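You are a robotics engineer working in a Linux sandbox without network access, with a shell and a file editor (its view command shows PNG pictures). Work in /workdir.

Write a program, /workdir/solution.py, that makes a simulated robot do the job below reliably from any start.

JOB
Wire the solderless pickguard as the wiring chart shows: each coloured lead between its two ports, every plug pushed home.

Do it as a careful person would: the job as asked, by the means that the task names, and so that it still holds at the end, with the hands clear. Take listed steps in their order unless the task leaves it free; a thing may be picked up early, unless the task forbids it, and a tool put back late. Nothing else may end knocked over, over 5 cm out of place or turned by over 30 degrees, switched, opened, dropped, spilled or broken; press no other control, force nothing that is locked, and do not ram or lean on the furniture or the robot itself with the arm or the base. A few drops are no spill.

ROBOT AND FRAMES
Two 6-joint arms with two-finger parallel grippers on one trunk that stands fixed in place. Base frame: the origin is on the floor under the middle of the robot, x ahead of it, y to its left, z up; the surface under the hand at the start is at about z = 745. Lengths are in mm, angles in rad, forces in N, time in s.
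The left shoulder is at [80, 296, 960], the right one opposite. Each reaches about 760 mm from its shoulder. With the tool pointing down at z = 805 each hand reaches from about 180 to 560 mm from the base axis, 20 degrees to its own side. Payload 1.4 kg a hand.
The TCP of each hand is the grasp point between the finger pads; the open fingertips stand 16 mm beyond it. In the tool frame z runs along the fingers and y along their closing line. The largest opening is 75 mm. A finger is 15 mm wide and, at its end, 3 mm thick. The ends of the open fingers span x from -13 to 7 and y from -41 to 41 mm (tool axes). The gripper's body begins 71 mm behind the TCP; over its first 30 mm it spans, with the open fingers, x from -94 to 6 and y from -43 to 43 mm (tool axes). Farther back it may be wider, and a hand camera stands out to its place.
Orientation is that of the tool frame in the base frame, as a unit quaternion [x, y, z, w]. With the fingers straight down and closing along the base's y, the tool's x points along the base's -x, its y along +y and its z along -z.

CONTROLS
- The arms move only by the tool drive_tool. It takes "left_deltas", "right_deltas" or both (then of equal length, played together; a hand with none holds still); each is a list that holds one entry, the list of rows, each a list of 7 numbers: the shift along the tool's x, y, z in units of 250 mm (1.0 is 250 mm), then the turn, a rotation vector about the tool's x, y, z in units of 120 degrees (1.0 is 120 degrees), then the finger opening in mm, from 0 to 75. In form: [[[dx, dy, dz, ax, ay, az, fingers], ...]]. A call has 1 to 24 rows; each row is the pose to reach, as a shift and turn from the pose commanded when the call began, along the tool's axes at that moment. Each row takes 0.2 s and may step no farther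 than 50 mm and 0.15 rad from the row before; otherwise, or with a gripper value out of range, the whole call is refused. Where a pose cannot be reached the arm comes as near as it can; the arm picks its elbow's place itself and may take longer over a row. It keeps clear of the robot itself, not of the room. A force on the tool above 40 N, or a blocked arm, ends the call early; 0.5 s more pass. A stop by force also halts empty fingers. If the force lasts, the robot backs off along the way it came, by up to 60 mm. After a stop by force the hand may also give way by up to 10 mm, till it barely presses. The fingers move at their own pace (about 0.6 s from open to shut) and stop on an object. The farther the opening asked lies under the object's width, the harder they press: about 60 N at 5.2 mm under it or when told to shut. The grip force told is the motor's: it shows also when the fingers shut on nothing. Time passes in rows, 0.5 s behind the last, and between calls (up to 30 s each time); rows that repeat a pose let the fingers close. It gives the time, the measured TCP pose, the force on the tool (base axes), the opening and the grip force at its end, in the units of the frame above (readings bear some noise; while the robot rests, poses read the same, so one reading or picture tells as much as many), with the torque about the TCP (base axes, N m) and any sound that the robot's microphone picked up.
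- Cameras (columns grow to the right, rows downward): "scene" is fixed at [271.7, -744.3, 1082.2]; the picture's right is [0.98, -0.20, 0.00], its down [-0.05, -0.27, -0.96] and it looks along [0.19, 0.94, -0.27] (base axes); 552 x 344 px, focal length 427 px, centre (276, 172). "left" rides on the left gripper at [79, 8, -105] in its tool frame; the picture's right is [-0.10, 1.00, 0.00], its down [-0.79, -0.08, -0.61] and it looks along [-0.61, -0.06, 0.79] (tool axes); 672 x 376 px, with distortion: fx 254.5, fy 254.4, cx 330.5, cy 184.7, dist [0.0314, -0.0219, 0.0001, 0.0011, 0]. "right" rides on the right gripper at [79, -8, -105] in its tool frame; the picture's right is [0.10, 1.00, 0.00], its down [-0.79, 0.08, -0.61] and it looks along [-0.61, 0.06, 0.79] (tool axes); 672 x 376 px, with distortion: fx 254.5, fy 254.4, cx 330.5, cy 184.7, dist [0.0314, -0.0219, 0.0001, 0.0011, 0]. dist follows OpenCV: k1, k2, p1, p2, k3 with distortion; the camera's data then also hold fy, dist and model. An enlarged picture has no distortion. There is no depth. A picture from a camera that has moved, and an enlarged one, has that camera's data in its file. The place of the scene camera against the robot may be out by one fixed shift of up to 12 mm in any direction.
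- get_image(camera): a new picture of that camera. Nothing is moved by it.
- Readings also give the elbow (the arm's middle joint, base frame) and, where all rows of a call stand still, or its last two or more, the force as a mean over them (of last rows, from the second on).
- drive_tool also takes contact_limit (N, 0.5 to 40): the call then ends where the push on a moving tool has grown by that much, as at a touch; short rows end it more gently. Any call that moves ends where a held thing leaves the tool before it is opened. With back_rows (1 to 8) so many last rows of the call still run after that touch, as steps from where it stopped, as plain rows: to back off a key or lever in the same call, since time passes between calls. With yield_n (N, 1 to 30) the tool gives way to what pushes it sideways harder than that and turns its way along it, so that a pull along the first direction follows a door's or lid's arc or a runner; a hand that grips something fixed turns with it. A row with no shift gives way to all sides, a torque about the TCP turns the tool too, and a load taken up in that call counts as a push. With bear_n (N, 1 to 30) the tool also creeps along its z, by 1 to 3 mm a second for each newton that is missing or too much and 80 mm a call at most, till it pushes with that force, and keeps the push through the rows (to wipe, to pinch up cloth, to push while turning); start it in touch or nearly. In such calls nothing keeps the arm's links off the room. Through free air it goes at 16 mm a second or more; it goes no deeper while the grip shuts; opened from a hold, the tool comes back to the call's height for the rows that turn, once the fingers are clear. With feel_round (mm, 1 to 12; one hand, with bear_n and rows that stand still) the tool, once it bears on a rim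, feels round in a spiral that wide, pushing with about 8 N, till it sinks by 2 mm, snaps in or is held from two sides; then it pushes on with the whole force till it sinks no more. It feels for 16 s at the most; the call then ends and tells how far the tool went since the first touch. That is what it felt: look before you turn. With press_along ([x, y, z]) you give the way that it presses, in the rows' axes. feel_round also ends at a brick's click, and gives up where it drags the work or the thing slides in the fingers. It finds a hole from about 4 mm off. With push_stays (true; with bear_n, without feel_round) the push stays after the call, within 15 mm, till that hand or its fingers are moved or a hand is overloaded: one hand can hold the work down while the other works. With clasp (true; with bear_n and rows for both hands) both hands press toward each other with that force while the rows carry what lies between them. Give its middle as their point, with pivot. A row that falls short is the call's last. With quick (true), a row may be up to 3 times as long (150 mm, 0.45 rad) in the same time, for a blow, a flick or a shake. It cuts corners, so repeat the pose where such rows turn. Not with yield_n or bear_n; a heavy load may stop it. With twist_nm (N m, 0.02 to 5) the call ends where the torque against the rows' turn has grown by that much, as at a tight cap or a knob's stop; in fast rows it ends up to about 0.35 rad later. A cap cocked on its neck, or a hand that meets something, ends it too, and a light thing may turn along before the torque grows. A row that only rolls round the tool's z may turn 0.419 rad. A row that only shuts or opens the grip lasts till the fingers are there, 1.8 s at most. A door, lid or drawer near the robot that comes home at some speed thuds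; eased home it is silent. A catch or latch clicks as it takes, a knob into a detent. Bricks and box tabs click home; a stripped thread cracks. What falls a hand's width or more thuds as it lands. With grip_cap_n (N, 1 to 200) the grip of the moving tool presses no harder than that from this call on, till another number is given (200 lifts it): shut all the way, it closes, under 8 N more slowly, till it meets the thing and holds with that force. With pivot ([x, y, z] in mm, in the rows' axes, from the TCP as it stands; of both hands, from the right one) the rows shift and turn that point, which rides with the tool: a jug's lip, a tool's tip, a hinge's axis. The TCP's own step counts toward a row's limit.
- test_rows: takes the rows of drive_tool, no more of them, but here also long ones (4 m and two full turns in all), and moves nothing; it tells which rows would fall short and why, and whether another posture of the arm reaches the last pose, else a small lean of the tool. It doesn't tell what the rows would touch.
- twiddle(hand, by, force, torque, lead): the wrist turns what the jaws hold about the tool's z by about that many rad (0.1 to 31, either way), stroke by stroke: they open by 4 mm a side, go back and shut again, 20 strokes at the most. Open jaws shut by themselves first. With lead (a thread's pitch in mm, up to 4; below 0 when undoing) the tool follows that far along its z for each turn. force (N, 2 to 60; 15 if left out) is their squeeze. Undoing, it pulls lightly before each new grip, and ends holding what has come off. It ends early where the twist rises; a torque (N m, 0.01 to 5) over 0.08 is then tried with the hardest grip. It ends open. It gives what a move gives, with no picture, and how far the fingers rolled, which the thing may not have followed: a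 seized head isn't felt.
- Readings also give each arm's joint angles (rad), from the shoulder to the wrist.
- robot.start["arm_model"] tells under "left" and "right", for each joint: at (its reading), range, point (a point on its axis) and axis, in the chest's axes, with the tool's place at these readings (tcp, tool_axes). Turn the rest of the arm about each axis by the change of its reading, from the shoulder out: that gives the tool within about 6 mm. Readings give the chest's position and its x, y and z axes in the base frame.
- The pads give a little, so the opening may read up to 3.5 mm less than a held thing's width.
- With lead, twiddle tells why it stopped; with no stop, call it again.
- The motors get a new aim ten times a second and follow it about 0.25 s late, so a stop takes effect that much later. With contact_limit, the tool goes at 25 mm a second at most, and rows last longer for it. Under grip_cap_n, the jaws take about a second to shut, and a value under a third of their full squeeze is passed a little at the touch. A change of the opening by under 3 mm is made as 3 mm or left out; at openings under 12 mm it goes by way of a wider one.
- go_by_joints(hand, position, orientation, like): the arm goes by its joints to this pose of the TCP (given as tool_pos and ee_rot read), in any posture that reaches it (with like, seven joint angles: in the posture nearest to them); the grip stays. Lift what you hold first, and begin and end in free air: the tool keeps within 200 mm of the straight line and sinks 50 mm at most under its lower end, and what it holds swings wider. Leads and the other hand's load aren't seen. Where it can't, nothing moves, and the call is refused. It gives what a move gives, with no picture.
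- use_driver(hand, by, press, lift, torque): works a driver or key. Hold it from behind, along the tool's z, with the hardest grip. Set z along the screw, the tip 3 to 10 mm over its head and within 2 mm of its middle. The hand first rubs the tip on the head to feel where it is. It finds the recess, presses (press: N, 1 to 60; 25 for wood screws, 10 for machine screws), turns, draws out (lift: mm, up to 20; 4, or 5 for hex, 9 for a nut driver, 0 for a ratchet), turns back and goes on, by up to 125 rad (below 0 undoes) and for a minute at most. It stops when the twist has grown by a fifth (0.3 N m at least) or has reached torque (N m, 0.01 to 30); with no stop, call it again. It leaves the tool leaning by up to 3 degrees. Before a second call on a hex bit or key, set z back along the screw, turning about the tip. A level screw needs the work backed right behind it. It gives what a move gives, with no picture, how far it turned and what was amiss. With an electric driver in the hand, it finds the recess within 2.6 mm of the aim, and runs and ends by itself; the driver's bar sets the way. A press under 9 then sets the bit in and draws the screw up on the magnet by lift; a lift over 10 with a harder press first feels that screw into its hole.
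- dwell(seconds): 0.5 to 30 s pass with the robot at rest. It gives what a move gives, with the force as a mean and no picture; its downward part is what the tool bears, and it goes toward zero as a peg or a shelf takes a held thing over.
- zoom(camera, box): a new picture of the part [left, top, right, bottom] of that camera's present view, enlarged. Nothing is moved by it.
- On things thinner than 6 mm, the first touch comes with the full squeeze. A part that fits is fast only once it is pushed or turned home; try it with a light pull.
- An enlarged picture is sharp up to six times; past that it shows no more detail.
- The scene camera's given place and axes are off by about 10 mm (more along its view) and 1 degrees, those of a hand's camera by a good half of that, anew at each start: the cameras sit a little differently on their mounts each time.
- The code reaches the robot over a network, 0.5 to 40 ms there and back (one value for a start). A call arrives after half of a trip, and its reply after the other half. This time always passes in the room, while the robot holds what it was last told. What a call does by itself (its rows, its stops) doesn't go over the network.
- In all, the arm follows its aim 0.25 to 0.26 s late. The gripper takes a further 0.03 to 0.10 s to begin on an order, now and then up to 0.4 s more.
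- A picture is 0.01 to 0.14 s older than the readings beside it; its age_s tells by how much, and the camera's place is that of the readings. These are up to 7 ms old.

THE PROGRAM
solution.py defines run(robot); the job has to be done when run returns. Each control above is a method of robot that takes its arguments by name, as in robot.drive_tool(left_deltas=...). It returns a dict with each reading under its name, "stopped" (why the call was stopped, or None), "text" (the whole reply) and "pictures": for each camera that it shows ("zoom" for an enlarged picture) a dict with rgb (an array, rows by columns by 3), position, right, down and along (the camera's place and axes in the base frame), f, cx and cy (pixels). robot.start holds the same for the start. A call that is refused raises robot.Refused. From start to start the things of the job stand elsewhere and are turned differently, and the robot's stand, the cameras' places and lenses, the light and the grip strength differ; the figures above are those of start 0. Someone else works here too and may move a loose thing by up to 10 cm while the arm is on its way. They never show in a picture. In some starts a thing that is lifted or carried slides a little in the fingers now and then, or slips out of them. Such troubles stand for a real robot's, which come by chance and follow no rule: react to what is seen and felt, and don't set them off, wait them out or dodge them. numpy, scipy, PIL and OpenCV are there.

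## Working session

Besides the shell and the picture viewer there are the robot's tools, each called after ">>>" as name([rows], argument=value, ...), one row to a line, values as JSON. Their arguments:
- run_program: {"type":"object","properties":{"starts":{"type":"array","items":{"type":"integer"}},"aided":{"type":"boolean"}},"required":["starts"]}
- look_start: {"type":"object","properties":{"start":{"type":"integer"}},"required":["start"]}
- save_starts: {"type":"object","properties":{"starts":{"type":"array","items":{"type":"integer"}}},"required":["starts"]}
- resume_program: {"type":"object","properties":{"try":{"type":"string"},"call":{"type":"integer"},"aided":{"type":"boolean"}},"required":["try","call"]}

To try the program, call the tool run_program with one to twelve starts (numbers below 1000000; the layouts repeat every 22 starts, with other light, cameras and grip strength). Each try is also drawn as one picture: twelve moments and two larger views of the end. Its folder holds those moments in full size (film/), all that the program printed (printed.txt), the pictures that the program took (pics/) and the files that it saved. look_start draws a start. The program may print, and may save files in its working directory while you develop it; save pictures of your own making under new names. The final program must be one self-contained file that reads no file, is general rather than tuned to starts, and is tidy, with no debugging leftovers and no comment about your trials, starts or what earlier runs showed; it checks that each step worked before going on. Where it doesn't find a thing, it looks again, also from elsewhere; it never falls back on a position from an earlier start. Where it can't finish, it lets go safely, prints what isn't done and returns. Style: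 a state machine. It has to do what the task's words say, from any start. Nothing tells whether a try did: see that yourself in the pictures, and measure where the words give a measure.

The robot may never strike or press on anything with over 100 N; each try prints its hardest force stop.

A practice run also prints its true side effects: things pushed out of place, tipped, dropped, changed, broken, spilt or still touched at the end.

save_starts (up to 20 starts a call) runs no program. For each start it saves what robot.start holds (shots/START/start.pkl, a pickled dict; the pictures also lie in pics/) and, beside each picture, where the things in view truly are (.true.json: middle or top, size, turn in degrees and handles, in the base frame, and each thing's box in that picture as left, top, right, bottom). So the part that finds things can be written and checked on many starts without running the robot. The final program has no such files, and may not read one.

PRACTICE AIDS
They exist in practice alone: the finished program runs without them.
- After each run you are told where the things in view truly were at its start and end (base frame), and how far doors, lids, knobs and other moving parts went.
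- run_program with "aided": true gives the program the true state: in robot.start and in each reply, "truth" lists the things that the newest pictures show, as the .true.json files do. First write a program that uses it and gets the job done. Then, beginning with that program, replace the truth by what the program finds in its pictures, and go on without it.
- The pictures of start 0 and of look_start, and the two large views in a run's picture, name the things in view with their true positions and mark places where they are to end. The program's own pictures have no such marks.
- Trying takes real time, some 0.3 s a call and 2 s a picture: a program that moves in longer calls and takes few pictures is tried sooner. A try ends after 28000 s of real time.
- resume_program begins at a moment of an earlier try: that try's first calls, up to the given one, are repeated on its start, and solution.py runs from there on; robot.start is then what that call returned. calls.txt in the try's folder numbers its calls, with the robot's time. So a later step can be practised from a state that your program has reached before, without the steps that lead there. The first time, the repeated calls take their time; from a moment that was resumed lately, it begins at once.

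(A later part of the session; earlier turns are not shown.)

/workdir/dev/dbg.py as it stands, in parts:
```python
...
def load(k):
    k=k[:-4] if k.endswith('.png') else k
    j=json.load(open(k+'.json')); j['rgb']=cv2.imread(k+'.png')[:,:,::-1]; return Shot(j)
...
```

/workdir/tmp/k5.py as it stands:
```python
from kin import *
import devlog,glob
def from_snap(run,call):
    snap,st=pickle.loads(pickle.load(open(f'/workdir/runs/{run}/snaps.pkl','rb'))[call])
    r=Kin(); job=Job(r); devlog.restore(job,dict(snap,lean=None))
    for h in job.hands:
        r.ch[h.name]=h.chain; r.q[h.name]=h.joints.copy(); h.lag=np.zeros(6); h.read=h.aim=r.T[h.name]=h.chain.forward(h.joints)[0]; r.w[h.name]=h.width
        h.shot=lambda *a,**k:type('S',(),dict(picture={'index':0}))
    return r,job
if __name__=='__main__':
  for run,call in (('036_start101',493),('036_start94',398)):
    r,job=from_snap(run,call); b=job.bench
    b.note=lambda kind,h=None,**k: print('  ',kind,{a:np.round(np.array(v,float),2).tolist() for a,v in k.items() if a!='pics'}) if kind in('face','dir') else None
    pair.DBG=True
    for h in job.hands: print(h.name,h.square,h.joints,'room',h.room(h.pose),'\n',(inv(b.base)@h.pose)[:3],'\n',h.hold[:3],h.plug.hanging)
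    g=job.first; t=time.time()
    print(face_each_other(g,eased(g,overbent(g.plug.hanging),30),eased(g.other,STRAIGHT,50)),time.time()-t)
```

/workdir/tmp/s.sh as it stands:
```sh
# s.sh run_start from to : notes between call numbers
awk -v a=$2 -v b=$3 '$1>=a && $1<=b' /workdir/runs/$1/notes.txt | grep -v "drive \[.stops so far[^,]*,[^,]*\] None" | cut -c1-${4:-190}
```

```bash
cd /workdir && python tmp/ins.py 036 | tail -40; cat tmp/k1.py
```

```text
036_start72 437 r lean 15 elbow 0.90 nose [-1.44 -0.73 -0.5 ] F [-2.8 -3.8  3.9] push 26 turn [ 0.22 -0.36  0.14] move [-1.76 -3.5  -8.64]
036_start72 452 r lean 16 elbow 0.91 nose [0.85 0.34 1.74] F [-3.1 -3.2  6.7] push 26 turn [0.35 0.24 0.75] move [-2.71 -2.08 -8.73]
036_start72 467 r lean 15 elbow 0.93 nose [-0.8  -0.51 -1.16] F [-3.3 -3.4  1.7] push 26 turn [0.53 0.   0.31] move [ -0.18  -1.93 -10.29]
036_start72 478 r lean 16 elbow 0.90 nose [1.03 0.35 1.5 ] F [-1.6 -3.3  6.2] push 25 turn [ 0.05 -0.69  0.47] move [-0.75 -1.27 -6.52]
036_start72 490 r lean 15 elbow 0.93 nose [-0.61 -0.64 -1.33] F [-2.1 -2.9  3.5] push 26 turn [ 0.32 -0.11  0.16] move [-0.78 -1.69 -8.52]
036_start72 501 r lean 16 elbow 0.92 nose [ 2.33 -0.99  1.29] F [-3.  -2.9  5.2] push 23 turn [ 0.39 -1.14  0.52] move [ 0.13 -0.68 -4.02]
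036_start72 513 r lean 15 elbow 0.97 nose [-0.53 -0.38 -1.33] F [-2.9 -3.6  2.7] push 27 turn [ 0.22 -1.28  0.84] move [ 0.38 -2.43 -9.15]
036_start72 672 r lean 25 elbow 0.90 nose [3.05 0.33 0.85] F [-2.3 -2.7  0.5] push 23 turn [ 0.04 -0.59  0.36] move [ 0.86 -0.91 -7.93]
036_start79 560 l lean 8 elbow 1.46 nose [ 1.94 -0.13 -4.05] F [-1.6  2.4  0.9] push 27 turn [ 0.14  0.23 -0.33] move [ -0.82  -0.29 -11.  ]
036_start79 572 l lean 9 elbow 1.45 nose [ 0.84  0.35 -4.97] F [-1.6  1.8  0.8] push 24 turn [-0.1  -0.34 -0.12] move [  0.07   2.13 -14.42]
036_start79 584 l lean 9 elbow 1.48 nose [ 1.04 -0.01 -4.9 ] F [-0.6  0.6 -0.3] push 27 turn [-0.35 -1.04  0.21] move [  0.73   0.24 -13.71]
036_start79 596 l lean 8 elbow 1.44 nose [ 2.91 -0.15 -4.94] F [-1.3  2.2  0.7] push 24 turn [-0.04  1.03  0.34] move [  0.52   0.95 -14.82]
036_start79 611 l lean 10 elbow 1.49 nose [-0.13 -0.14 -6.34] F [-0.5  1.  -0.6] push 26 turn [-0.34  1.26 -0.27] move [ -0.78  -0.68 -13.6 ]
036_start79 623 l lean 9 elbow 1.45 nose [ 1.01  0.85 -5.48] F [-1.2  1.1 -1.3] push 26 turn [-0.01  0.8  -0.12] move [ -0.38   3.17 -15.22]
036_start79 635 l lean 11 elbow 1.46 nose [-0.41 -0.33 -6.32] F [ 0.9 -0.8  0. ] push 25 turn [ 0.01  0.11 -0.11] move [  1.16   0.2  -13.58]
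036_start79 647 l lean 11 elbow 1.52 nose [ 1.49  0.73 -6.25] F [0.8 1.1 0.4] push 27 turn [-0.23 -0.35 -0.02] move [  0.68   2.37 -14.52]
036_start79 659 l lean 10 elbow 1.54 nose [-1.12  0.22 -5.33] F [ 1.3 -1.3  0.2] push 25 turn [ 0.01 -1.39  0.13] move [  0.53   0.85 -13.73]
036_start79 700 l lean 9 elbow 1.48 nose [ 1.17 -0.41 -5.32] F [-1.3  0.9  0.1] push 25 turn [-0.18  0.23 -0.59] move [ -0.88   1.17 -13.57]
036_start79 712 l lean 10 elbow 1.49 nose [ 0.77 -0.65 -4.72] F [-1.1  1.3  0.3] push 26 turn [ 0.12 -0.34 -0.1 ] move [ -0.94   2.26 -13.14]
036_start79 724 l lean 10 elbow 1.49 nose [ 0.43  0.05 -5.33] F [-0.6  1.8  0.1] push 24 turn [-0.23 -0.   -0.02] move [  0.18   1.13 -13.19]
036_start79 736 l lean 11 elbow 1.49 nose [ 1.02  0.35 -6.1 ] F [-1.1  1.5 -0.1] push 24 turn [-0.14  0.79  0.1 ] move [ -0.66   2.65 -14.31]
036_start79 748 l lean 10 elbow 1.52 nose [-0.68  0.45 -5.76] F [-0.4  0.2 -0.1] push 27 turn [ 0.09 -0.12  0.24] move [  0.17   2.56 -14.33]
036_start79 760 l lean 9 elbow 1.49 nose [ 0.69  0.32 -4.72] F [-0.3  0.8  0.4] push 25 turn [0.09 0.81 0.12] move [ -0.16   2.24 -14.14]
036_start79 772 l lean 10 elbow 1.49 nose [-0.52 -0.17 -6.03] F [-0.4  1.4 -0.6] push 25 turn [ 0.    0.23 -0.11] move [ -0.78   2.64 -14.98]
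036_start79 784 l lean 10 elbow 1.50 nose [ 1.04  0.28 -5.73] F [-0.5  0.5 -0.6] push 26 turn [-0.7   0.55  0.16] move [  1.2    1.61 -13.03]
036_start79 796 l lean 9 elbow 1.52 nose [-1.52  0.6  -5.96] F [ 0.9 -0.1 -0.3] push 28 turn [ 0.11 -0.12  0.01] move [ -1.42   2.96 -14.67]
036_start79 983 r lean 12 elbow 1.63 nose [-0.26  1.85 -0.87] F [-0.9  0.4  7. ] push 26 turn [0.53 0.36 0.28] move [-1.45  0.56 -7.29]
036_start79 1013 l lean 30 elbow 1.96 nose [ 1.73  1.01 -4.89] F [-0.8  0.3 -0.6] push 26 turn [ 0.36 -0.48 -0.85] move [ -0.22   1.44 -12.65]
036_start79 1024 l lean 31 elbow 1.96 nose [ 0.67  1.18 -5.05] F [-0.2  0.8  0.2] push 28 turn [ 1.09 -0.22 -0.52] move [ -0.68   1.92 -15.2 ]
036_start79 1035 l lean 31 elbow 1.96 nose [ 1.12  1.25 -5.44] F [-0.6  0.   0. ] push 26 turn [ 1.24 -0.21 -0.59] move [ -0.1    2.31 -14.03]
036_start79 1046 l lean 32 elbow 1.96 nose [ 1.52  1.3  -5.18] F [-1.   1.4 -0.5] push 27 turn [ 1.07  0.12 -0.4 ] move [ -1.07   1.91 -14.39]
036_start79 1057 l lean 32 elbow 1.99 nose [-0.31  1.65 -4.92] F [-1.2  0.7  0.1] push 28 turn [ 0.82 -1.18 -0.7 ] move [ -1.13   1.36 -13.36]
036_start79 1068 l lean 31 elbow 1.98 nose [ 1.13  1.94 -5.4 ] F [-1.6  0.7  0. ] push 29 turn [ 1.21 -0.22 -0.83] move [ -1.66   2.54 -15.38]
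036_start79 1079 l lean 32 elbow 1.96 nose [-0.19  0.43 -5.45] F [ 0.6 -0.7 -0.2] push 27 turn [ 0.85  0.48 -0.94] move [ -1.45   1.84 -14.33]
036_start79 1089 l lean 32 elbow 1.98 nose [ 2.23  0.65 -5.18] F [-0.9  1.   0.7] push 23 turn [ 0.36 -0.47 -0.36] move [ -1.13   1.42 -11.45]
036_start79 1099 l lean 32 elbow 1.99 nose [-1.14  1.29 -5.28] F [-0.4  1.4  1.1] push 24 turn [ 0.78 -0.8  -0.6 ] move [  1.08   1.54 -11.75]
036_start85 570 r lean 11 elbow 1.44 nose [1.44 0.24 0.11] F [-0.5 -0.7  7.8] push 26 turn [ 0.31 -0.34  0.26] move [-0.39  0.5  -5.74]
036_start85 580 r lean 11 elbow 1.42 nose [ 1.87 -0.63  0.06] F [-1.3 -1.7  6.8] push 24 turn [ 0.32 -0.    0.15] move [ 1.24 -2.52 -5.5 ]
036_start87 613 r lean 11 elbow 2.04 nose [ 1.72  0.03 -0.14] F [-1.9 -0.6  7.3] push 29 turn [0.31 0.12 0.37] move [-0.38 -0.63 -6.  ]
036_start87 622 r lean 11 elbow 2.04 nose [ 1.67 -0.59 -0.11] F [-1.4 -0.5  9.7] push 28 turn [0.22 0.23 0.14] move [-0.88 -1.33 -5.1 ]
from kin import *
HOLDS={'sq':upright_hold(20),'back':turn('z',180)@upright_hold(-12),'side':shift(0,0,12)@turn('z',180)@turn('x',90)@shift(*-MIDDLE),'top0':upright_hold(0)}
def trial(side,hk,u,spin):
    r,job=make(); H=job.hands[side]; C=H.other; b=job.bench; H.plug=b.plugs[0]; H.hold=HOLDS[hk]; H.square=hk=='sq'; H.opening=0
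    job.lean_for=lambda h:20; job.colour='red'; out=[]; b.note=lambda kind,h=None,**k: out.append((kind,{a:np.round(np.array(v,float),2) for a,v in k.items() if a!='pics'})) if kind in('arrange','face','dir','release') else None
    present(H,0); rel=inv(H.pose)@hang(H,unit(np.array(u,float)),spin)
    pair.sight_loose=lambda *a: H.pose@rel
    st=dict(gap=999,far=0,ang=0)
    def watch():
        P={h:b.base@r.T[h.name] for h in job.hands}; st['gap']=min(st['gap'],gap((P[H],11),(P[C],30)))
        if H.plug and C.plug and not st.get('t'):
            F={h:P[h]@h.hold for h in P}; d=apply(F[C],BOOT)-apply(F[H],BOOT); st['far']=max(st['far'],np.linalg.norm(d))
    r.watch=watch; pair.tauten=lambda h,a:None; t=time.time()
    try:
        b.plugs[1].looks=0; s=job.catch()
        if s is State.CATCH: out.append(('second look',{})); b.plugs[1].looks=4; s=job.catch()
        if s is State.EXCHANGE:
            job.exchange(); present(job.holders[0],0)
        res='ok'
    except Trouble as e: res='FAIL '+str(e)
    print(H.name[0],hk,u,spin,res,'gap %.0f far %.0f  %.0fs'%(st['gap'],st['far'],time.time()-t),*[f"\n      {k} "+' '.join(f'{a}={v}' for a,v in d.items() if a not in('u',)) for k,d in out],flush=True)
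if __name__=='__main__':
    for side,hk,u,spin in [(0,'back',(1,0,.17),0),(1,'back',(1,0,.17),0),(0,'back',(.6,.7,.4),0),(1,'top0',(.7,0,-.7),0),(1,'sq',(.7,0,-.7),30),(0,'sq',(.2,.95,0),0),(0,'sq',(.2,-.95,0),0),(0,'side',(1,0,.17),90),(1,'side',(.5,.5,-.7),90),(0,'sq',(1,0,.17),180),(0,'sq',(0,0,-1),0),(0,'sq',(0.1,0,1),0)]: trial(side,hk,u,spin)
```

```bash
cd /workdir/tmp && (OMP_NUM_THREADS=1 python lv.py all 0 > lv0.log 2>&1 &) ; (OMP_NUM_THREADS=1 python lv.py all 1 > lv1.log 2>&1 &); cat kin.py; cat rp.py; python - <<'E'
import pickle
E=pickle.load(open('loose.pkl','rb'))
print(len(E)); print({k:type(v) for k,v in E[0].items()})
E
```

```text
"""kinematic stand-in for offline checks of the two-handed moves"""
import sys,pickle,time; sys.path.insert(0,'/workdir/dev')
import pair,skills,machine,hand as handmod
from machine import *
np.set_printoptions(precision=2,suppress=True,linewidth=200)
S=pickle.load(open('/workdir/shots/0/start.pkl','rb'))
class Kin:
    class Refused(Exception): pass
    def __init__(s):
        s.start=S; s.ch={n:Chain(S['arm_model'][n],S) for n in('left','right')}
        s.q={n:np.array(S[n+'_joint angles'])[c.used] for n,c in s.ch.items()}
        s.T={n:frame(Rot.from_quat(S[n+'_ee_rot']).as_matrix(),S[n+'_tool_pos']) for n in s.ch}; s.w={n:75 for n in s.ch}; s.watch=None
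    def drive_tool(s,**k):
        rows={n:k[n+'_deltas'][0] for n in s.ch if n+'_deltas' in k}; T0=dict(s.T); text=''
        for i in range(len(next(iter(rows.values())))):
            for n,r in rows.items():
                g=T0[n]@twist(np.array(r[i][:6])*([250]*3+[2*np.pi/3]*3)); q,ok=s.ch[n].inverse(g,s.q[n]); s.w[n]=max(r[i][6],10.8)
                s.q[n]=q; s.T[n]=g if ok else s.ch[n].forward(q)[0]
                if not ok and np.linalg.norm((s.T[n]-g)[:3,3])>3 and not text: text=f'{n} hand out of reach at row {i+1}'
            if s.watch: s.watch()
            if text: break
        R=dict(text=text,stopped=None)
        for n in s.ch:
            j=np.zeros(7); j[s.ch[n].used]=s.q[n]
            R.update({n+'_ee_rot':Rot.from_matrix(s.T[n][:3,:3]).as_quat(),n+'_tool_pos':s.T[n][:3,3],n+'_gripper_width':s.w[n],n+'_wrist_force':[0,0,0],n+'_joint angles':j})
        return R
def make(x=420,y=45):
    r=Kin(); job=Job(r); b=job.bench; b.base=inv(shift(x,y,739)); b.plugs=[Plug('red',1,'NECK'),Plug('red',-1,'NECK')]
    for p in b.plugs: p.hole=None
    for h in job.hands: h.shot=lambda *a,**k:type('S',(),dict(picture={'index':0}))
    go_together({h:[resting_pose(h)] for h in job.hands}); return r,job
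pair.sight_held=lambda h:None
def hang(holder,u,spin):
    usual=hanging_from(holder)@shift(*BOOT); k=Rot.align_vectors([STRAIGHT],[u])[0].as_matrix()
    return about(usual[:3,3],turn('z',spin))@usual@turn('y',10)@frame(k)@shift(*-BOOT)
# replay helpers
import sys,glob,pickle,time; sys.path.insert(0,'/workdir/dev')
from devlog import *
from dbg import load
def skip(d):
    n=int(open(d+'/notes.txt').readline().split()[0]); return int(n>0 and 'zoom' in open(d+'/calls.txt').read().split('\n')[n-1])
class Run:
    def __init__(s,r):
        s.dir=(glob.glob(f'/workdir/runs/{r}')+glob.glob(f'/workdir/runs/{r}*'))[0]; s.fs=sorted(glob.glob(s.dir+'/pics/*_zoom.png'),key=lambda f:int(f.split('/')[-1].split('_')[0]))
        s.ev=pickle.load(open(s.dir+'/log.pkl','rb'))
        s.fs=s.fs[skip(s.dir):]
    def shot(s,i):
        sh=load(s.fs[i]); sh.picture={'index':i}; return sh
class FakeHand:
    mask=Hand.mask
    def __init__(s,e,shot):
        s.mount,s.width,s.name,s.read,s._s=e['mount'],e['width'],e['hand'],e['read'],shot; s.bench=Bench(); s.bench.note=s.note; s.close=shot
    def note(s,kind,hand=None,**k): s.noted=k
    def shot(s,*a): return s._s
1286
{'kind': <class 'str'>, 'n': <class 'int'>, 'hand': <class 'str'>, 'mount': <class 'numpy.ndarray'>, 'width': <class 'float'>, 'read': <class 'numpy.ndarray'>, 'joints': <class 'numpy.ndarray'>, 'pose': <class 'numpy.ndarray'>, 'plugs': <class 'list'>, 'camera': <class 'numpy.ndarray'>, 'share': <class 'float'>, 'count': <class 'int'>, 'pics': <class 'list'>, 'frame': <class 'numpy.ndarray'>, 'expected': <class 'numpy.ndarray'>, 'merit': <class 'numpy.float64'>, 'colour': <class 'str'>, 'white': <class 'numpy.ndarray'>, 'args': <class 'tuple'>, 'run': <class 'str'>, 'file': <class 'str'>}
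```

```bash
cd /workdir/tmp && ./s.sh 036_start101 380 600 200
```

```text
381 t505.2 l     loose  [ 108.11 -164.15  448.78] up [-35.    42.99] yaw 135 share 0.75 192 [163] merit 1.04 off 15 deg [4.12 2.05 2.32]
383 t510.1 l     loose  [ 107.19 -157.2   445.01] up [-21.2   28.39] yaw 133 share 0.73 215 [164] merit 1.05 off 37 deg [ 3.51  3.35 -6.31]
384 t511.9 l drive ['left hand out of reach, approached as far as the arm can: row 3 (row 3: joint 4 at its end (1 is at the shoulder); short by 3.0 mm and 0.105 rad)'] None F [-2.   0.5  0.6] w 35.8
385 t512.7 l drive ['left hand out of reach, approached as far as the arm can: row 1 (row 1: joint 4 at its end (1 is at the shoulder); short by 3.0 mm and 0.105 rad)'] None F [-0.8  1.1 -0.4] w 35.8
386 t513.4 l drive ['left hand out of reach, approached as far as the arm can: row 1 (row 1: joint 4 at its end (1 is at the shoulder); short by 4.0 mm and 0.105 rad)'] None F [-1.3  0.7 -0.4] w 35.8
387 t514.1 l drive ['left hand out of reach, approached as far as the arm can: row 1 (row 1: joint 4 at its end (1 is at the shoulder); short by 4.0 mm and 0.105 rad)'] None F [-1.4  2.   0.4] w 35.8
388 t514.9 l drive ['left hand out of reach, approached as far as the arm can: row 1 (row 1: joint 4 at its end (1 is at the shoulder); short by 3.0 mm and 0.105 rad)'] None F [-1.6  1.1 -0.4] w 35.8
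388 t514.9 !!!!! TROUBLE the left hand cannot reach where it is to go
389 t514.9 SCENE 165
389 t514.9 ===== RECOVER purple ['VOLUME OUT', 'JACK SIG'] real 1085 cpu 66
394 t525.9 ===== LIFT purple ['VOLUME OUT', 'JACK SIG'] real 1101 cpu 66
394 t525.9 ===== CATCH purple ['VOLUME OUT', 'JACK SIG'] real 1101 cpu 66
398 t536.7 l     loose  [ 124.49 -210.58  466.51] up [ 29.78 -16.81] yaw -38 share 0.84 255 [166] merit 1.21 off 167 deg [22.14 31.71 -5.71]
398 t536.7 l      arrange u=[ 0.59 -0.07 -0.8 ] tool=[1. 0. 0.] pads=[ 0. -1. -0.] score=1.06 at=[ 420. -110. 1330.] turn=0.0 rise=17.0 n=41
402 t579.0 l     loose  [  47.03 -155.87  594.48] up [23.64 -9.46] yaw -37 share 0.69 246 [167] merit 1.02 off 11 deg [ 2.61  0.71 -3.61]
404 t582.8 l     loose  [  48.26 -157.42  598.81] up [ 26.55 -12.14] yaw -34 share 0.71 241 [168] merit 1.01 off 6 deg [0.17 0.26 4.75]
406 t584.8 l     loose  [  48.   -158.15  598.58] up [ 26.97 -12.48] yaw -35 share 0.64 243 [169] merit 0.88 off 1 deg [-0.79 -0.16 -0.06]
408 t587.7 l     loose  [  47.55 -156.65  597.19] up [ 25.23 -11.01] yaw -36 share 0.61 227 [170] merit 0.82 off 3 deg [ 0.89  0.44 -1.85]
410 t590.4 l     loose  [  47.62 -156.24  596.98] up [ 24.83 -10.63] yaw -36 share 0.54 228 [171] merit 0.74 off 1 deg [ 0.36  0.02 -0.28]
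411 t592.5 ===== EXCHANGE purple ['VOLUME OUT', 'JACK SIG'] real 1233 cpu 104
411 t592.5 l      face cost=135.0 along=[0.04 1.   0.  ] leaving=[0.89 0.03 0.46] n=25
415 t605.2 l      taut pull=-0.35 F=[-1.2 -0.5 -0.4] G=[-1.7 -1.3 -1.1] apart=130.48
416 t606.2 l      taut pull=0.2 F=[-0.4 -1.3  1.1] G=[-0.5 -1.  -1.3] apart=134.84
417 t607.1 l      taut pull=-0.2 F=[-0.6 -0.2  1.1] G=[-0.4 -0.7 -0.8] apart=138.92
418 t608.0 l      taut pull=1.05 F=[ 0.4 -1.7  0.2] G=[-1.2  0.3 -1.1] apart=142.61
419 t609.0 l      taut pull=1.15 F=[-0.8 -2.   0.4] G=[-0.3  0.2 -1.2] apart=146.75
420 t609.9 l      taut pull=1.15 F=[ 0.3 -1.8  0.7] G=[-1.4  0.4 -0.2] apart=148.43
421 t610.9 l      taut pull=1.8 F=[ 0.2 -2.1 -0.4] G=[-0.5  1.4 -0.6] apart=149.68
422 t611.8 l      taut pull=2.85 F=[-0.7 -2.9  0.4] G=[-0.4  2.7 -0.4] apart=151.66
423 t612.7 l      taut pull=3.05 F=[-1.  -4.3  0. ] G=[-1.7  1.7 -0.9] apart=152.79
425 t612.7 l      tight pics=[172, 173]
427 t614.5 l      release limit=0 pics=[174]
431 t623.6 ===== CATCH purple ['VOLUME OUT', 'JACK SIG'] real 1305 cpu 108
434 t630.0 l     loose  [  97.22 -161.73  443.26] up [ 38.37 -25.07] yaw 145 share 0.87 284 [175] merit 1.17 off 166 deg [-2.19  6.68 -8.29]
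434 t630.0 l      no way u=[0.8  0.02 0.6 ] looks=1
437 t651.3 ===== CATCH purple ['VOLUME OUT', 'JACK SIG'] real 1354 cpu 122
441 t662.1 l     loose  [ 135.53 -210.94  454.08] up [-45.8   12.99] yaw -17 share 0.79 252 [176] merit 1.18 off 46 deg [27.87 17.51 -9.97]
441 t662.1 l      arrange u=[0.83 0.01 0.56] tool=[ 0. -1.  0.] pads=[ 0. -0. -1.] score=1.05 at=[ 405.  -95. 1090.] turn=30.0 rise=0.0 n=46
445 t703.5 l     loose  [  41.7  -148.67  338.44] up [-46.39  -7.07] yaw 8 share 0.75 244 [177] merit 1.10 off 5 deg [ 0.97 -8.35 -1.95]
447 t707.4 l     loose  [  39.29 -148.97  338.67] up [-47.42  -5.14] yaw 10 share 0.65 276 [178] merit 0.99 off 3 deg [-2.22 -0.75 -0.67]
449 t709.3 l     loose  [  39.36 -149.11  338.14] up [-47.98  -5.22] yaw 12 share 0.63 276 [179] merit 0.94 off 2 deg [ 0.3  -0.43 -0.17]
450 t711.3 ===== EXCHANGE purple ['VOLUME OUT', 'JACK SIG'] real 1467 cpu 159
450 t711.3 l      face cost=135.0 along=[0.53 0.85 0.  ] leaving=[ 0.96 -0.22 -0.14] n=24
453 t726.9 l      taut pull=0.82 F=[ 0.  -0.3  0.4] G=[ 0.4 -0.1 -1.3] apart=130.73
454 t727.9 l      taut pull=-0.03 F=[-0.9  1.1  0.2] G=[-0.3 -0.8  0.4] apart=134.15
455 t728.8 l      taut pull=0.46 F=[0.4 0.  0.8] G=[ 0.4 -0.4 -0.2] apart=138.45
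456 t729.7 l      taut pull=1.11 F=[-0.7 -1.  -0.1] G=[-0.7  0.1 -0.9] apart=141.94
457 t730.6 l      taut pull=0.61 F=[-0.9 -0.4  0.7] G=[-0.5 -0.7  0.9] apart=146.19
458 t731.6 l      taut pull=0.94 F=[-0.3 -0.1 -0.6] G=[ 0.4  0.2 -0.9] apart=150.16
459 t732.5 l      taut pull=1.17 F=[-0.8 -0.7  0.6] G=[ 0.3 -0.1  0.5] apart=151.63
460 t733.5 l      taut pull=2.02 F=[-0.8 -1.8 -0.9] G=[ 0.4  0.7 -0.7] apart=153.16
461 t734.4 l      taut pull=2.46 F=[-1.3 -1.9  0.6] G=[ 0.6  1.2 -0.3] apart=154.16
462 t735.3 l      taut pull=2.72 F=[-2.6 -2.4  0.9] G=[ 0.2  0.8 -0.9] apart=154.64
463 t736.3 l      taut pull=2.4 F=[-2.8 -1.3  0.1] G=[0.6 0.8 0. ] apart=155.76
464 t737.2 l      taut pull=3.52 F=[-4.  -2.2  1.1] G=[ 0.6  1.8 -0.7] apart=156.75
466 t737.2 l      tight pics=[180, 181]
468 t739.0 l      release limit=15 pics=[182]
473 t749.6 ===== CATCH purple ['VOLUME OUT', 'JACK SIG'] real 1534 cpu 168
476 t756.7 l     loose  [  98.41 -160.12  440.52] up [55.34 -6.78] yaw -152 share 0.70 270 [183] merit 1.02 off 138 deg [ -0.25   4.91 -10.24]
476 t756.7 l      no way u=[ 0.96 -0.16  0.23] looks=1
479 t778.7 ===== CATCH purple ['VOLUME OUT', 'JACK SIG'] real 1584 cpu 183
483 t789.6 l     loose  [ 137.64 -210.65  453.27] up [-56.23  -4.2 ] yaw 33 share 0.80 269 [184] merit 1.17 off 54 deg [ 29.88  15.62 -10.17]
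483 t789.6 l      arrange u=[ 0.98 -0.09  0.18] tool=[ 0.47  0.   -0.88] pads=[0. 1. 0.] score=0.97 at=[ 470. -110. 1180.] turn=-15.0 rise=0.0 n=5
487 t812.3 l     loose  [ 108.19 -163.25  438.01] up [-55.44  10.77] yaw 20 share 0.86 246 [185] merit 1.20 off 1 deg [ 1.75  0.65 -1.67]
489 t815.9 l     loose  [ 108.74 -162.48  438.04] up [-55.5   10.66] yaw 21 share 0.88 244 [186] merit 1.17 off 0 deg [ 0.84 -0.34  0.28]
491 t817.8 l     loose  [ 108.77 -162.56  438.21] up [-55.54  10.71] yaw 23 share 0.88 240 [187] merit 1.19 off 0 deg [-0.07  0.06  0.16]
493 t820.2 l     held [ 6.56  0.   19.64] lean 28.0 a -0.1 t 0.0 score 3.19 [188]
493 t820.2 ===== EXCHANGE purple ['VOLUME OUT', 'JACK SIG'] real 1653 cpu 198
493 t820.2 !!!!! TROUBLE the hands cannot pass the purple lead
494 t820.2 SCENE 189
494 t820.2 ===== RECOVER purple ['VOLUME OUT', 'JACK SIG'] real 1689 cpu 216
500 t846.3 r drive ['right hand out of reach, approached as far as the arm can: row 5 (row 5: the arm would meet the other arm; short by 15.0 mm and 0.07 rad)'] None F [0.8 0.7 1.8] w 23.8
501 t847.0 r drive ['right hand out of reach, approached as far as the arm can: row 1 (row 1: the arm would meet the other arm; short by 20.0 mm and 0.105 rad)'] None F [0.8 0.8 2.4] w 23.8
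502 t847.8 r drive ['right hand out of reach, approached as far as the arm can: row 1 (row 1: the arm would meet the other arm; short by 21.0 mm and 0.105 rad)'] None F [1.6 1.2 1.3] w 23.8
503 t848.5 r drive ['right hand out of reach, approached as far as the arm can: row 1 (row 1: the arm would meet the other arm; short by 21.0 mm and 0.105 rad)'] None F [0.9 0.6 2.1] w 23.8
504 t849.2 r drive ['right hand out of reach, approached as far as the arm can: row 1 (row 1: the arm would meet the other arm; short by 22.0 mm and 0.105 rad)'] None F [0.9 1.2 1.5] w 23.8
504 t849.2 !!!!! TROUBLE the right hand cannot reach where it is to go
505 t849.2 SCENE 190
505 t849.2 ===== RECOVER purple ['VOLUME OUT', 'JACK SIG'] real 1709 cpu 216
510 t855.4 r drive ['right hand out of reach, approached as far as the arm can: row 2 (row 2: the arm would meet the other arm; short by 8.0 mm and 0.035 rad)'] None F [-0.4  1.2  2.8] w 23.8
511 t856.1 r drive ['right hand out of reach, approached as far as the arm can: row 1 (row 1: the arm would meet the other arm; short by 16.0 mm and 0.07 rad)'] None F [0.3 0.1 0.7] w 23.8
512 t856.9 r drive ['right hand out of reach, approached as far as the arm can: row 1 (row 1: the arm would meet the other arm; short by 18.0 mm and 0.087 rad)'] None F [-0.3  1.4  0.8] w 23.8
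513 t857.6 r drive ['right hand out of reach, approached as far as the arm can: row 1 (row 1: the arm would meet the other arm; short by 22.0 mm and 0.105 rad)'] None F [0.7 1.3 0.6] w 23.8
514 t858.4 r drive ['right hand out of reach, approached as far as the arm can: row 1 (row 1: the arm would meet the other arm; short by 22.0 mm and 0.105 rad)'] None F [0.8 1.6 0.4] w 23.8
514 t858.4 !!!!! TROUBLE the right hand cannot reach where it is to go
515 t858.4 SCENE 191
515 t858.4 ===== RECOVER purple ['VOLUME OUT', 'JACK SIG'] real 1724 cpu 217
520 t864.9 r drive ['right hand out of reach, approached as far as the arm can: row 4 (row 4: the arm would meet the other arm; short by 20.0 mm and 0.105 rad)'] None F [0.  1.3 1.2] w 23.8
521 t865.7 r drive ['right hand out of reach, approached as far as the arm can: row 1 (row 1: the arm would meet the other arm; short by 21.0 mm and 0.105 rad)'] None F [1.2 0.5 1.3] w 23.8
522 t866.4 r drive ['right hand out of reach, approached as far as the arm can: row 1 (row 1: the arm would meet the other arm; short by 20.0 mm and 0.105 rad)'] None F [0.5 1.1 0.6] w 23.8
523 t867.1 r drive ['right hand out of reach, approached as far as the arm can: row 1 (row 1: the arm would meet the other arm; short by 21.0 mm and 0.105 rad)'] None F [-0.2  1.7  1.9] w 23.8
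524 t867.9 r drive ['right hand out of reach, approached as far as the arm can: row 1 (row 1: the arm would meet the other arm; short by 24.0 mm and 0.105 rad)'] None F [0.7 0.4 1.6] w 23.8
524 t867.9 !!!!! TROUBLE the right hand cannot reach where it is to go
525 t867.9 SCENE 192
525 t867.9 ===== RECOVER purple ['VOLUME OUT', 'JACK SIG'] real 1740 cpu 217
530 t876.5 r drive ['right hand out of reach, approached as far as the arm can: row 7 (row 7: the arm would meet the other arm; short by 17.0 mm and 0.07 rad)'] None F [0.  0.8 2.6] w 23.8
531 t877.2 r drive ['right hand out of reach, approached as far as the arm can: row 1 (row 1: the arm would meet the other arm; short by 20.0 mm and 0.087 rad)'] None F [1.  1.4 1.7] w 23.8
532 t878.0 r drive ['right hand out of reach, approached as far as the arm can: row 1 (row 1: the arm would meet the other arm; short by 21.0 mm and 0.087 rad)'] None F [0.  0.8 1.9] w 23.8
533 t878.7 r drive ['right hand out of reach, approached as far as the arm can: row 1 (row 1: the arm would meet the other arm; short by 22.0 mm and 0.087 rad)'] None F [ 0.2 -0.3 -0.7] w 23.8
534 t879.4 r drive ['right hand out of reach, approached as far as the arm can: row 1 (row 1: the arm would meet the other arm; short by 27.0 mm and 0.105 rad)'] None F [-0.7 -0.3 -0.6] w 23.8
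534 t879.4 !!!!! TROUBLE the right hand cannot reach where it is to go
535 t879.4 SCENE 193
535 t879.4 ===== RECOVER purple ['VOLUME OUT', 'JACK SIG'] real 1757 cpu 217
540 t887.2 r drive ['right hand out of reach, approached as far as the arm can: row 5 (row 5: the arm would meet the other arm; short by 14.0 mm and 0.07 rad)'] None F [ 0.8 -0.3  2.5] w 23.8
541 t888.0 r drive ['right hand out of reach, approached as far as the arm can: row 1 (row 1: the arm would meet the other arm; short by 18.0 mm and 0.07 rad)'] None F [1.1 0.3 0.9] w 23.8
542 t888.7 r drive ['right hand out of reach, approached as far as the arm can: row 1 (row 1: the arm would meet the other arm; short by 26.0 mm and 0.105 rad)'] None F [0.2 1.8 0.7] w 23.8
543 t889.4 r drive ['right hand out of reach, approached as far as the arm can: row 1 (row 1: the arm would meet the other arm; short by 26.0 mm and 0.105 rad)'] None F [1.1 1.2 1.4] w 23.8
544 t890.2 r drive ['right hand out of reach, approached as far as the arm can: row 1 (row 1: the arm would meet the other arm; short by 28.0 mm and 0.105 rad)'] None F [0.3 0.5 1. ] w 23.8
544 t890.2 !!!!! TROUBLE the right hand cannot reach where it is to go
545 t890.2 SCENE 194
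545 t890.2 END real 1775 cpu 217
```

```bash
cd /workdir/tmp && OMP_NUM_THREADS=1 python k5.py 2>&1 | cut -c1-220; RUN=036 python mo.py 2 1.2 0 101:189,190
```

```text
left True [ 1.02  0.47  1.58 -0.94  2.39 -0.22] room 0.59389 
 [[   0.3     0.14    0.94  456.63]
 [  -0.14    0.99   -0.1  -107.  ]
 [  -0.94   -0.1     0.32 1177.58]] 
 [[-0.88  0.   -0.47  6.56]
 [ 0.    1.    0.    0.  ]
 [ 0.47  0.   -0.88 19.64]] [ 0.98 -0.1   0.16]
right False [0.75 0.04 1.08 0.87 2.55 1.68] room 0.3824899999999998 
 [[   0.2     0.26    0.95  433.54]
 [   0.95    0.16   -0.25  -92.13]
 [  -0.22    0.95   -0.21 1306.9 ]] 
 [[-1.    0.   -0.06  0.81]
 [-0.    1.    0.02  0.4 ]
 [ 0.06  0.02 -1.   20.36]] [0.99 0.   0.17]
   dir {'dip': 60.0, 'heading': -30.0, 'k': [], 'g': [], 'gap': 0.0}
   dir {'dip': 60.0, 'heading': 0.0, 'k': [], 'g': [], 'gap': 0.0}
   dir {'dip': 60.0, 'heading': 30.0, 'k': [], 'g': [], 'gap': 0.0}
   dir {'dip': 60.0, 'heading': 60.0, 'k': [], 'g': [], 'gap': 0.0}
   dir {'dip': 40.0, 'heading': -30.0, 'k': [60.0, 90.0], 'g': [60.0, 90.0, 120.0], 'gap': 1.81}
   dir {'dip': 40.0, 'heading': 0.0, 'k': [30.0], 'g': [0.0, 30.0, 60.0], 'gap': 2.18}
   dir {'dip': 40.0, 'heading': 30.0, 'k': [], 'g': [], 'gap': 0.0}
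   dir {'dip': 40.0, 'heading': 60.0, 'k': [], 'g': [], 'gap': 0.0}
   dir {'dip': 20.0, 'heading': -30.0, 'k': [30.0, 60.0], 'g': [90.0, 120.0, 150.0], 'gap': 2.46}
   dir {'dip': 20.0, 'heading': 0.0, 'k': [0.0, 30.0], 'g': [-30.0, 0.0, 30.0], 'gap': 4.1}
   dir {'dip': 20.0, 'heading': 30.0, 'k': [], 'g': [], 'gap': 0.0}
   dir {'dip': 20.0, 'heading': 60.0, 'k': [], 'g': [], 'gap': 0.0}
   dir {'dip': 0.0, 'heading': -30.0, 'k': [-30.0, 0.0, 30.0, 60.0], 'g': [150.0], 'gap': 2.03}
   dir {'dip': 0.0, 'heading': 0.0, 'k': [-30.0, 0.0, 30.0], 'g': [-90.0, -60.0], 'gap': 3.46}
   dir {'dip': 0.0, 'heading': 30.0, 'k': [-30.0, 0.0], 'g': [-150.0, -120.0, -90.0], 'gap': 5.67}
   dir {'dip': 0.0, 'heading': 60.0, 'k': [], 'g': [], 'gap': 0.0}
None 7.514662742614746
left True [0.93 0.   0.84 0.46 2.76 1.19] room 0.34369000000000005 
 [[   0.27    0.02    0.96  392.82]
 [  -0.93    0.24    0.26   96.09]
 [  -0.23   -0.97    0.08 1446.35]] 
 [[-0.98  0.   -0.21  1.44]
 [ 0.    1.    0.    0.  ]
 [ 0.21  0.   -0.98 21.08]] [ 1.   -0.03 -0.05]
right False [ 0.96  0.26  1.6  -0.96  1.85 -0.4 ] room 0.57989 
 [[   0.59   -0.49    0.64  414.8 ]
 [   0.21    0.86    0.47  100.96]
 [  -0.78   -0.14    0.61 1318.5 ]] 
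 [[-0.51  0.05 -0.86  7.05]
 [ 0.15  0.99 -0.03 -0.91]
 [ 0.85 -0.14 -0.51 17.69]] [ 0.89 -0.26  0.37]
   dir {'dip': 60.0, 'heading': -30.0, 'k': [], 'g': [], 'gap': 0.0}
   dir {'dip': 60.0, 'heading': 0.0, 'k': [], 'g': [], 'gap': 0.0}
   dir {'dip': 60.0, 'heading': 30.0, 'k': [], 'g': [], 'gap': 0.0}
   dir {'dip': 60.0, 'heading': 60.0, 'k': [], 'g': [], 'gap': 0.0}
   dir {'dip': 40.0, 'heading': -30.0, 'k': [], 'g': [], 'gap': 0.0}
   dir {'dip': 40.0, 'heading': 0.0, 'k': [], 'g': [], 'gap': 0.0}
   dir {'dip': 40.0, 'heading': 30.0, 'k': [], 'g': [], 'gap': 0.0}
   dir {'dip': 40.0, 'heading': 60.0, 'k': [], 'g': [], 'gap': 0.0}
   dir {'dip': 20.0, 'heading': -30.0, 'k': [150.0], 'g': [30.0], 'gap': 4.51}
   dir {'dip': 20.0, 'heading': 0.0, 'k': [150.0], 'g': [0.0, 30.0, 60.0, 90.0], 'gap': 7.66}
   dir {'dip': 20.0, 'heading': 30.0, 'k': [], 'g': [], 'gap': 0.0}
   dir {'dip': 20.0, 'heading': 60.0, 'k': [], 'g': [], 'gap': 0.0}
   dir {'dip': 0.0, 'heading': -30.0, 'k': [30.0, 60.0, 90.0, 120.0, 150.0], 'g': [0.0, 30.0], 'gap': 10.34}
   dir {'dip': 0.0, 'heading': 0.0, 'k': [60.0, 90.0, 120.0], 'g': [-30.0, 0.0, 30.0, 60.0], 'gap': 6.48}
   dir {'dip': 0.0, 'heading': 30.0, 'k': [-60.0, -30.0], 'g': [-30.0, 0.0, 30.0, 60.0, 90.0, 120.0], 'gap': 4.9}
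   dir {'dip': 0.0, 'heading': 60.0, 'k': [], 'g': [], 'gap': 0.0}
None 6.435912370681763
```

View /workdir/tmp/m.png

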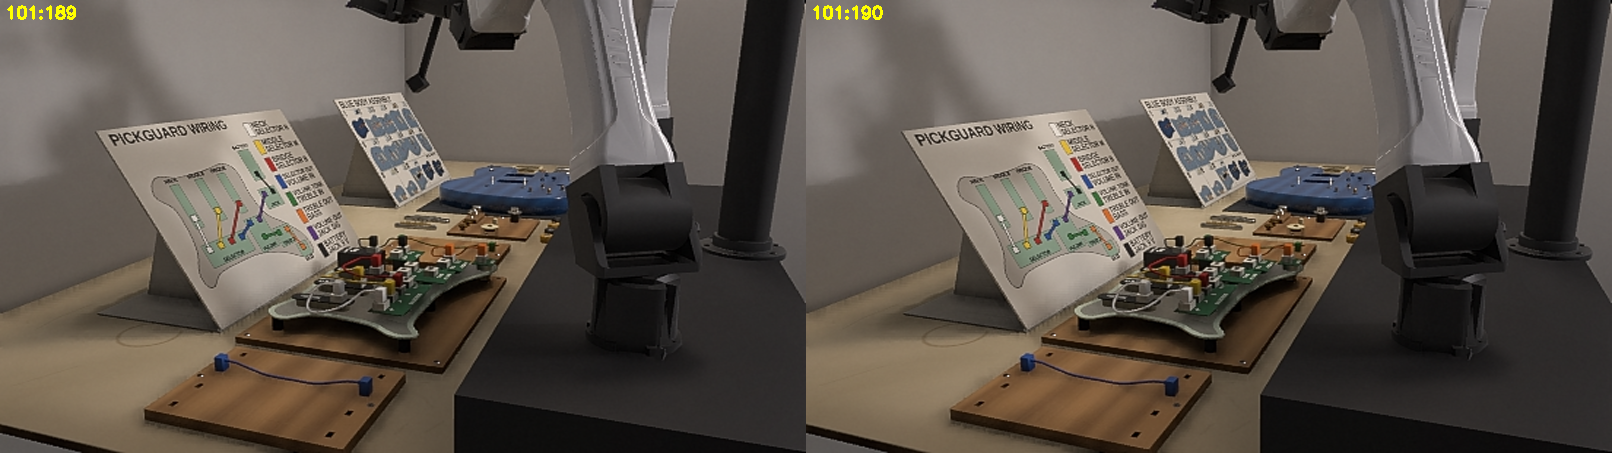

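```bash
cd /workdir/tmp && sleep 240; ls -la new0.pkl new1.pkl; cat lv0.log lv1.log; ps aux | grep lv.py | head -3
```

```text
agent    12152  0.0  0.0   4320  2616 ?        S    06:07   0:00 grep lv.py
ls: cannot access 'new0.pkl': No such file or directory
ls: cannot access 'new1.pkl': No such file or directory
```

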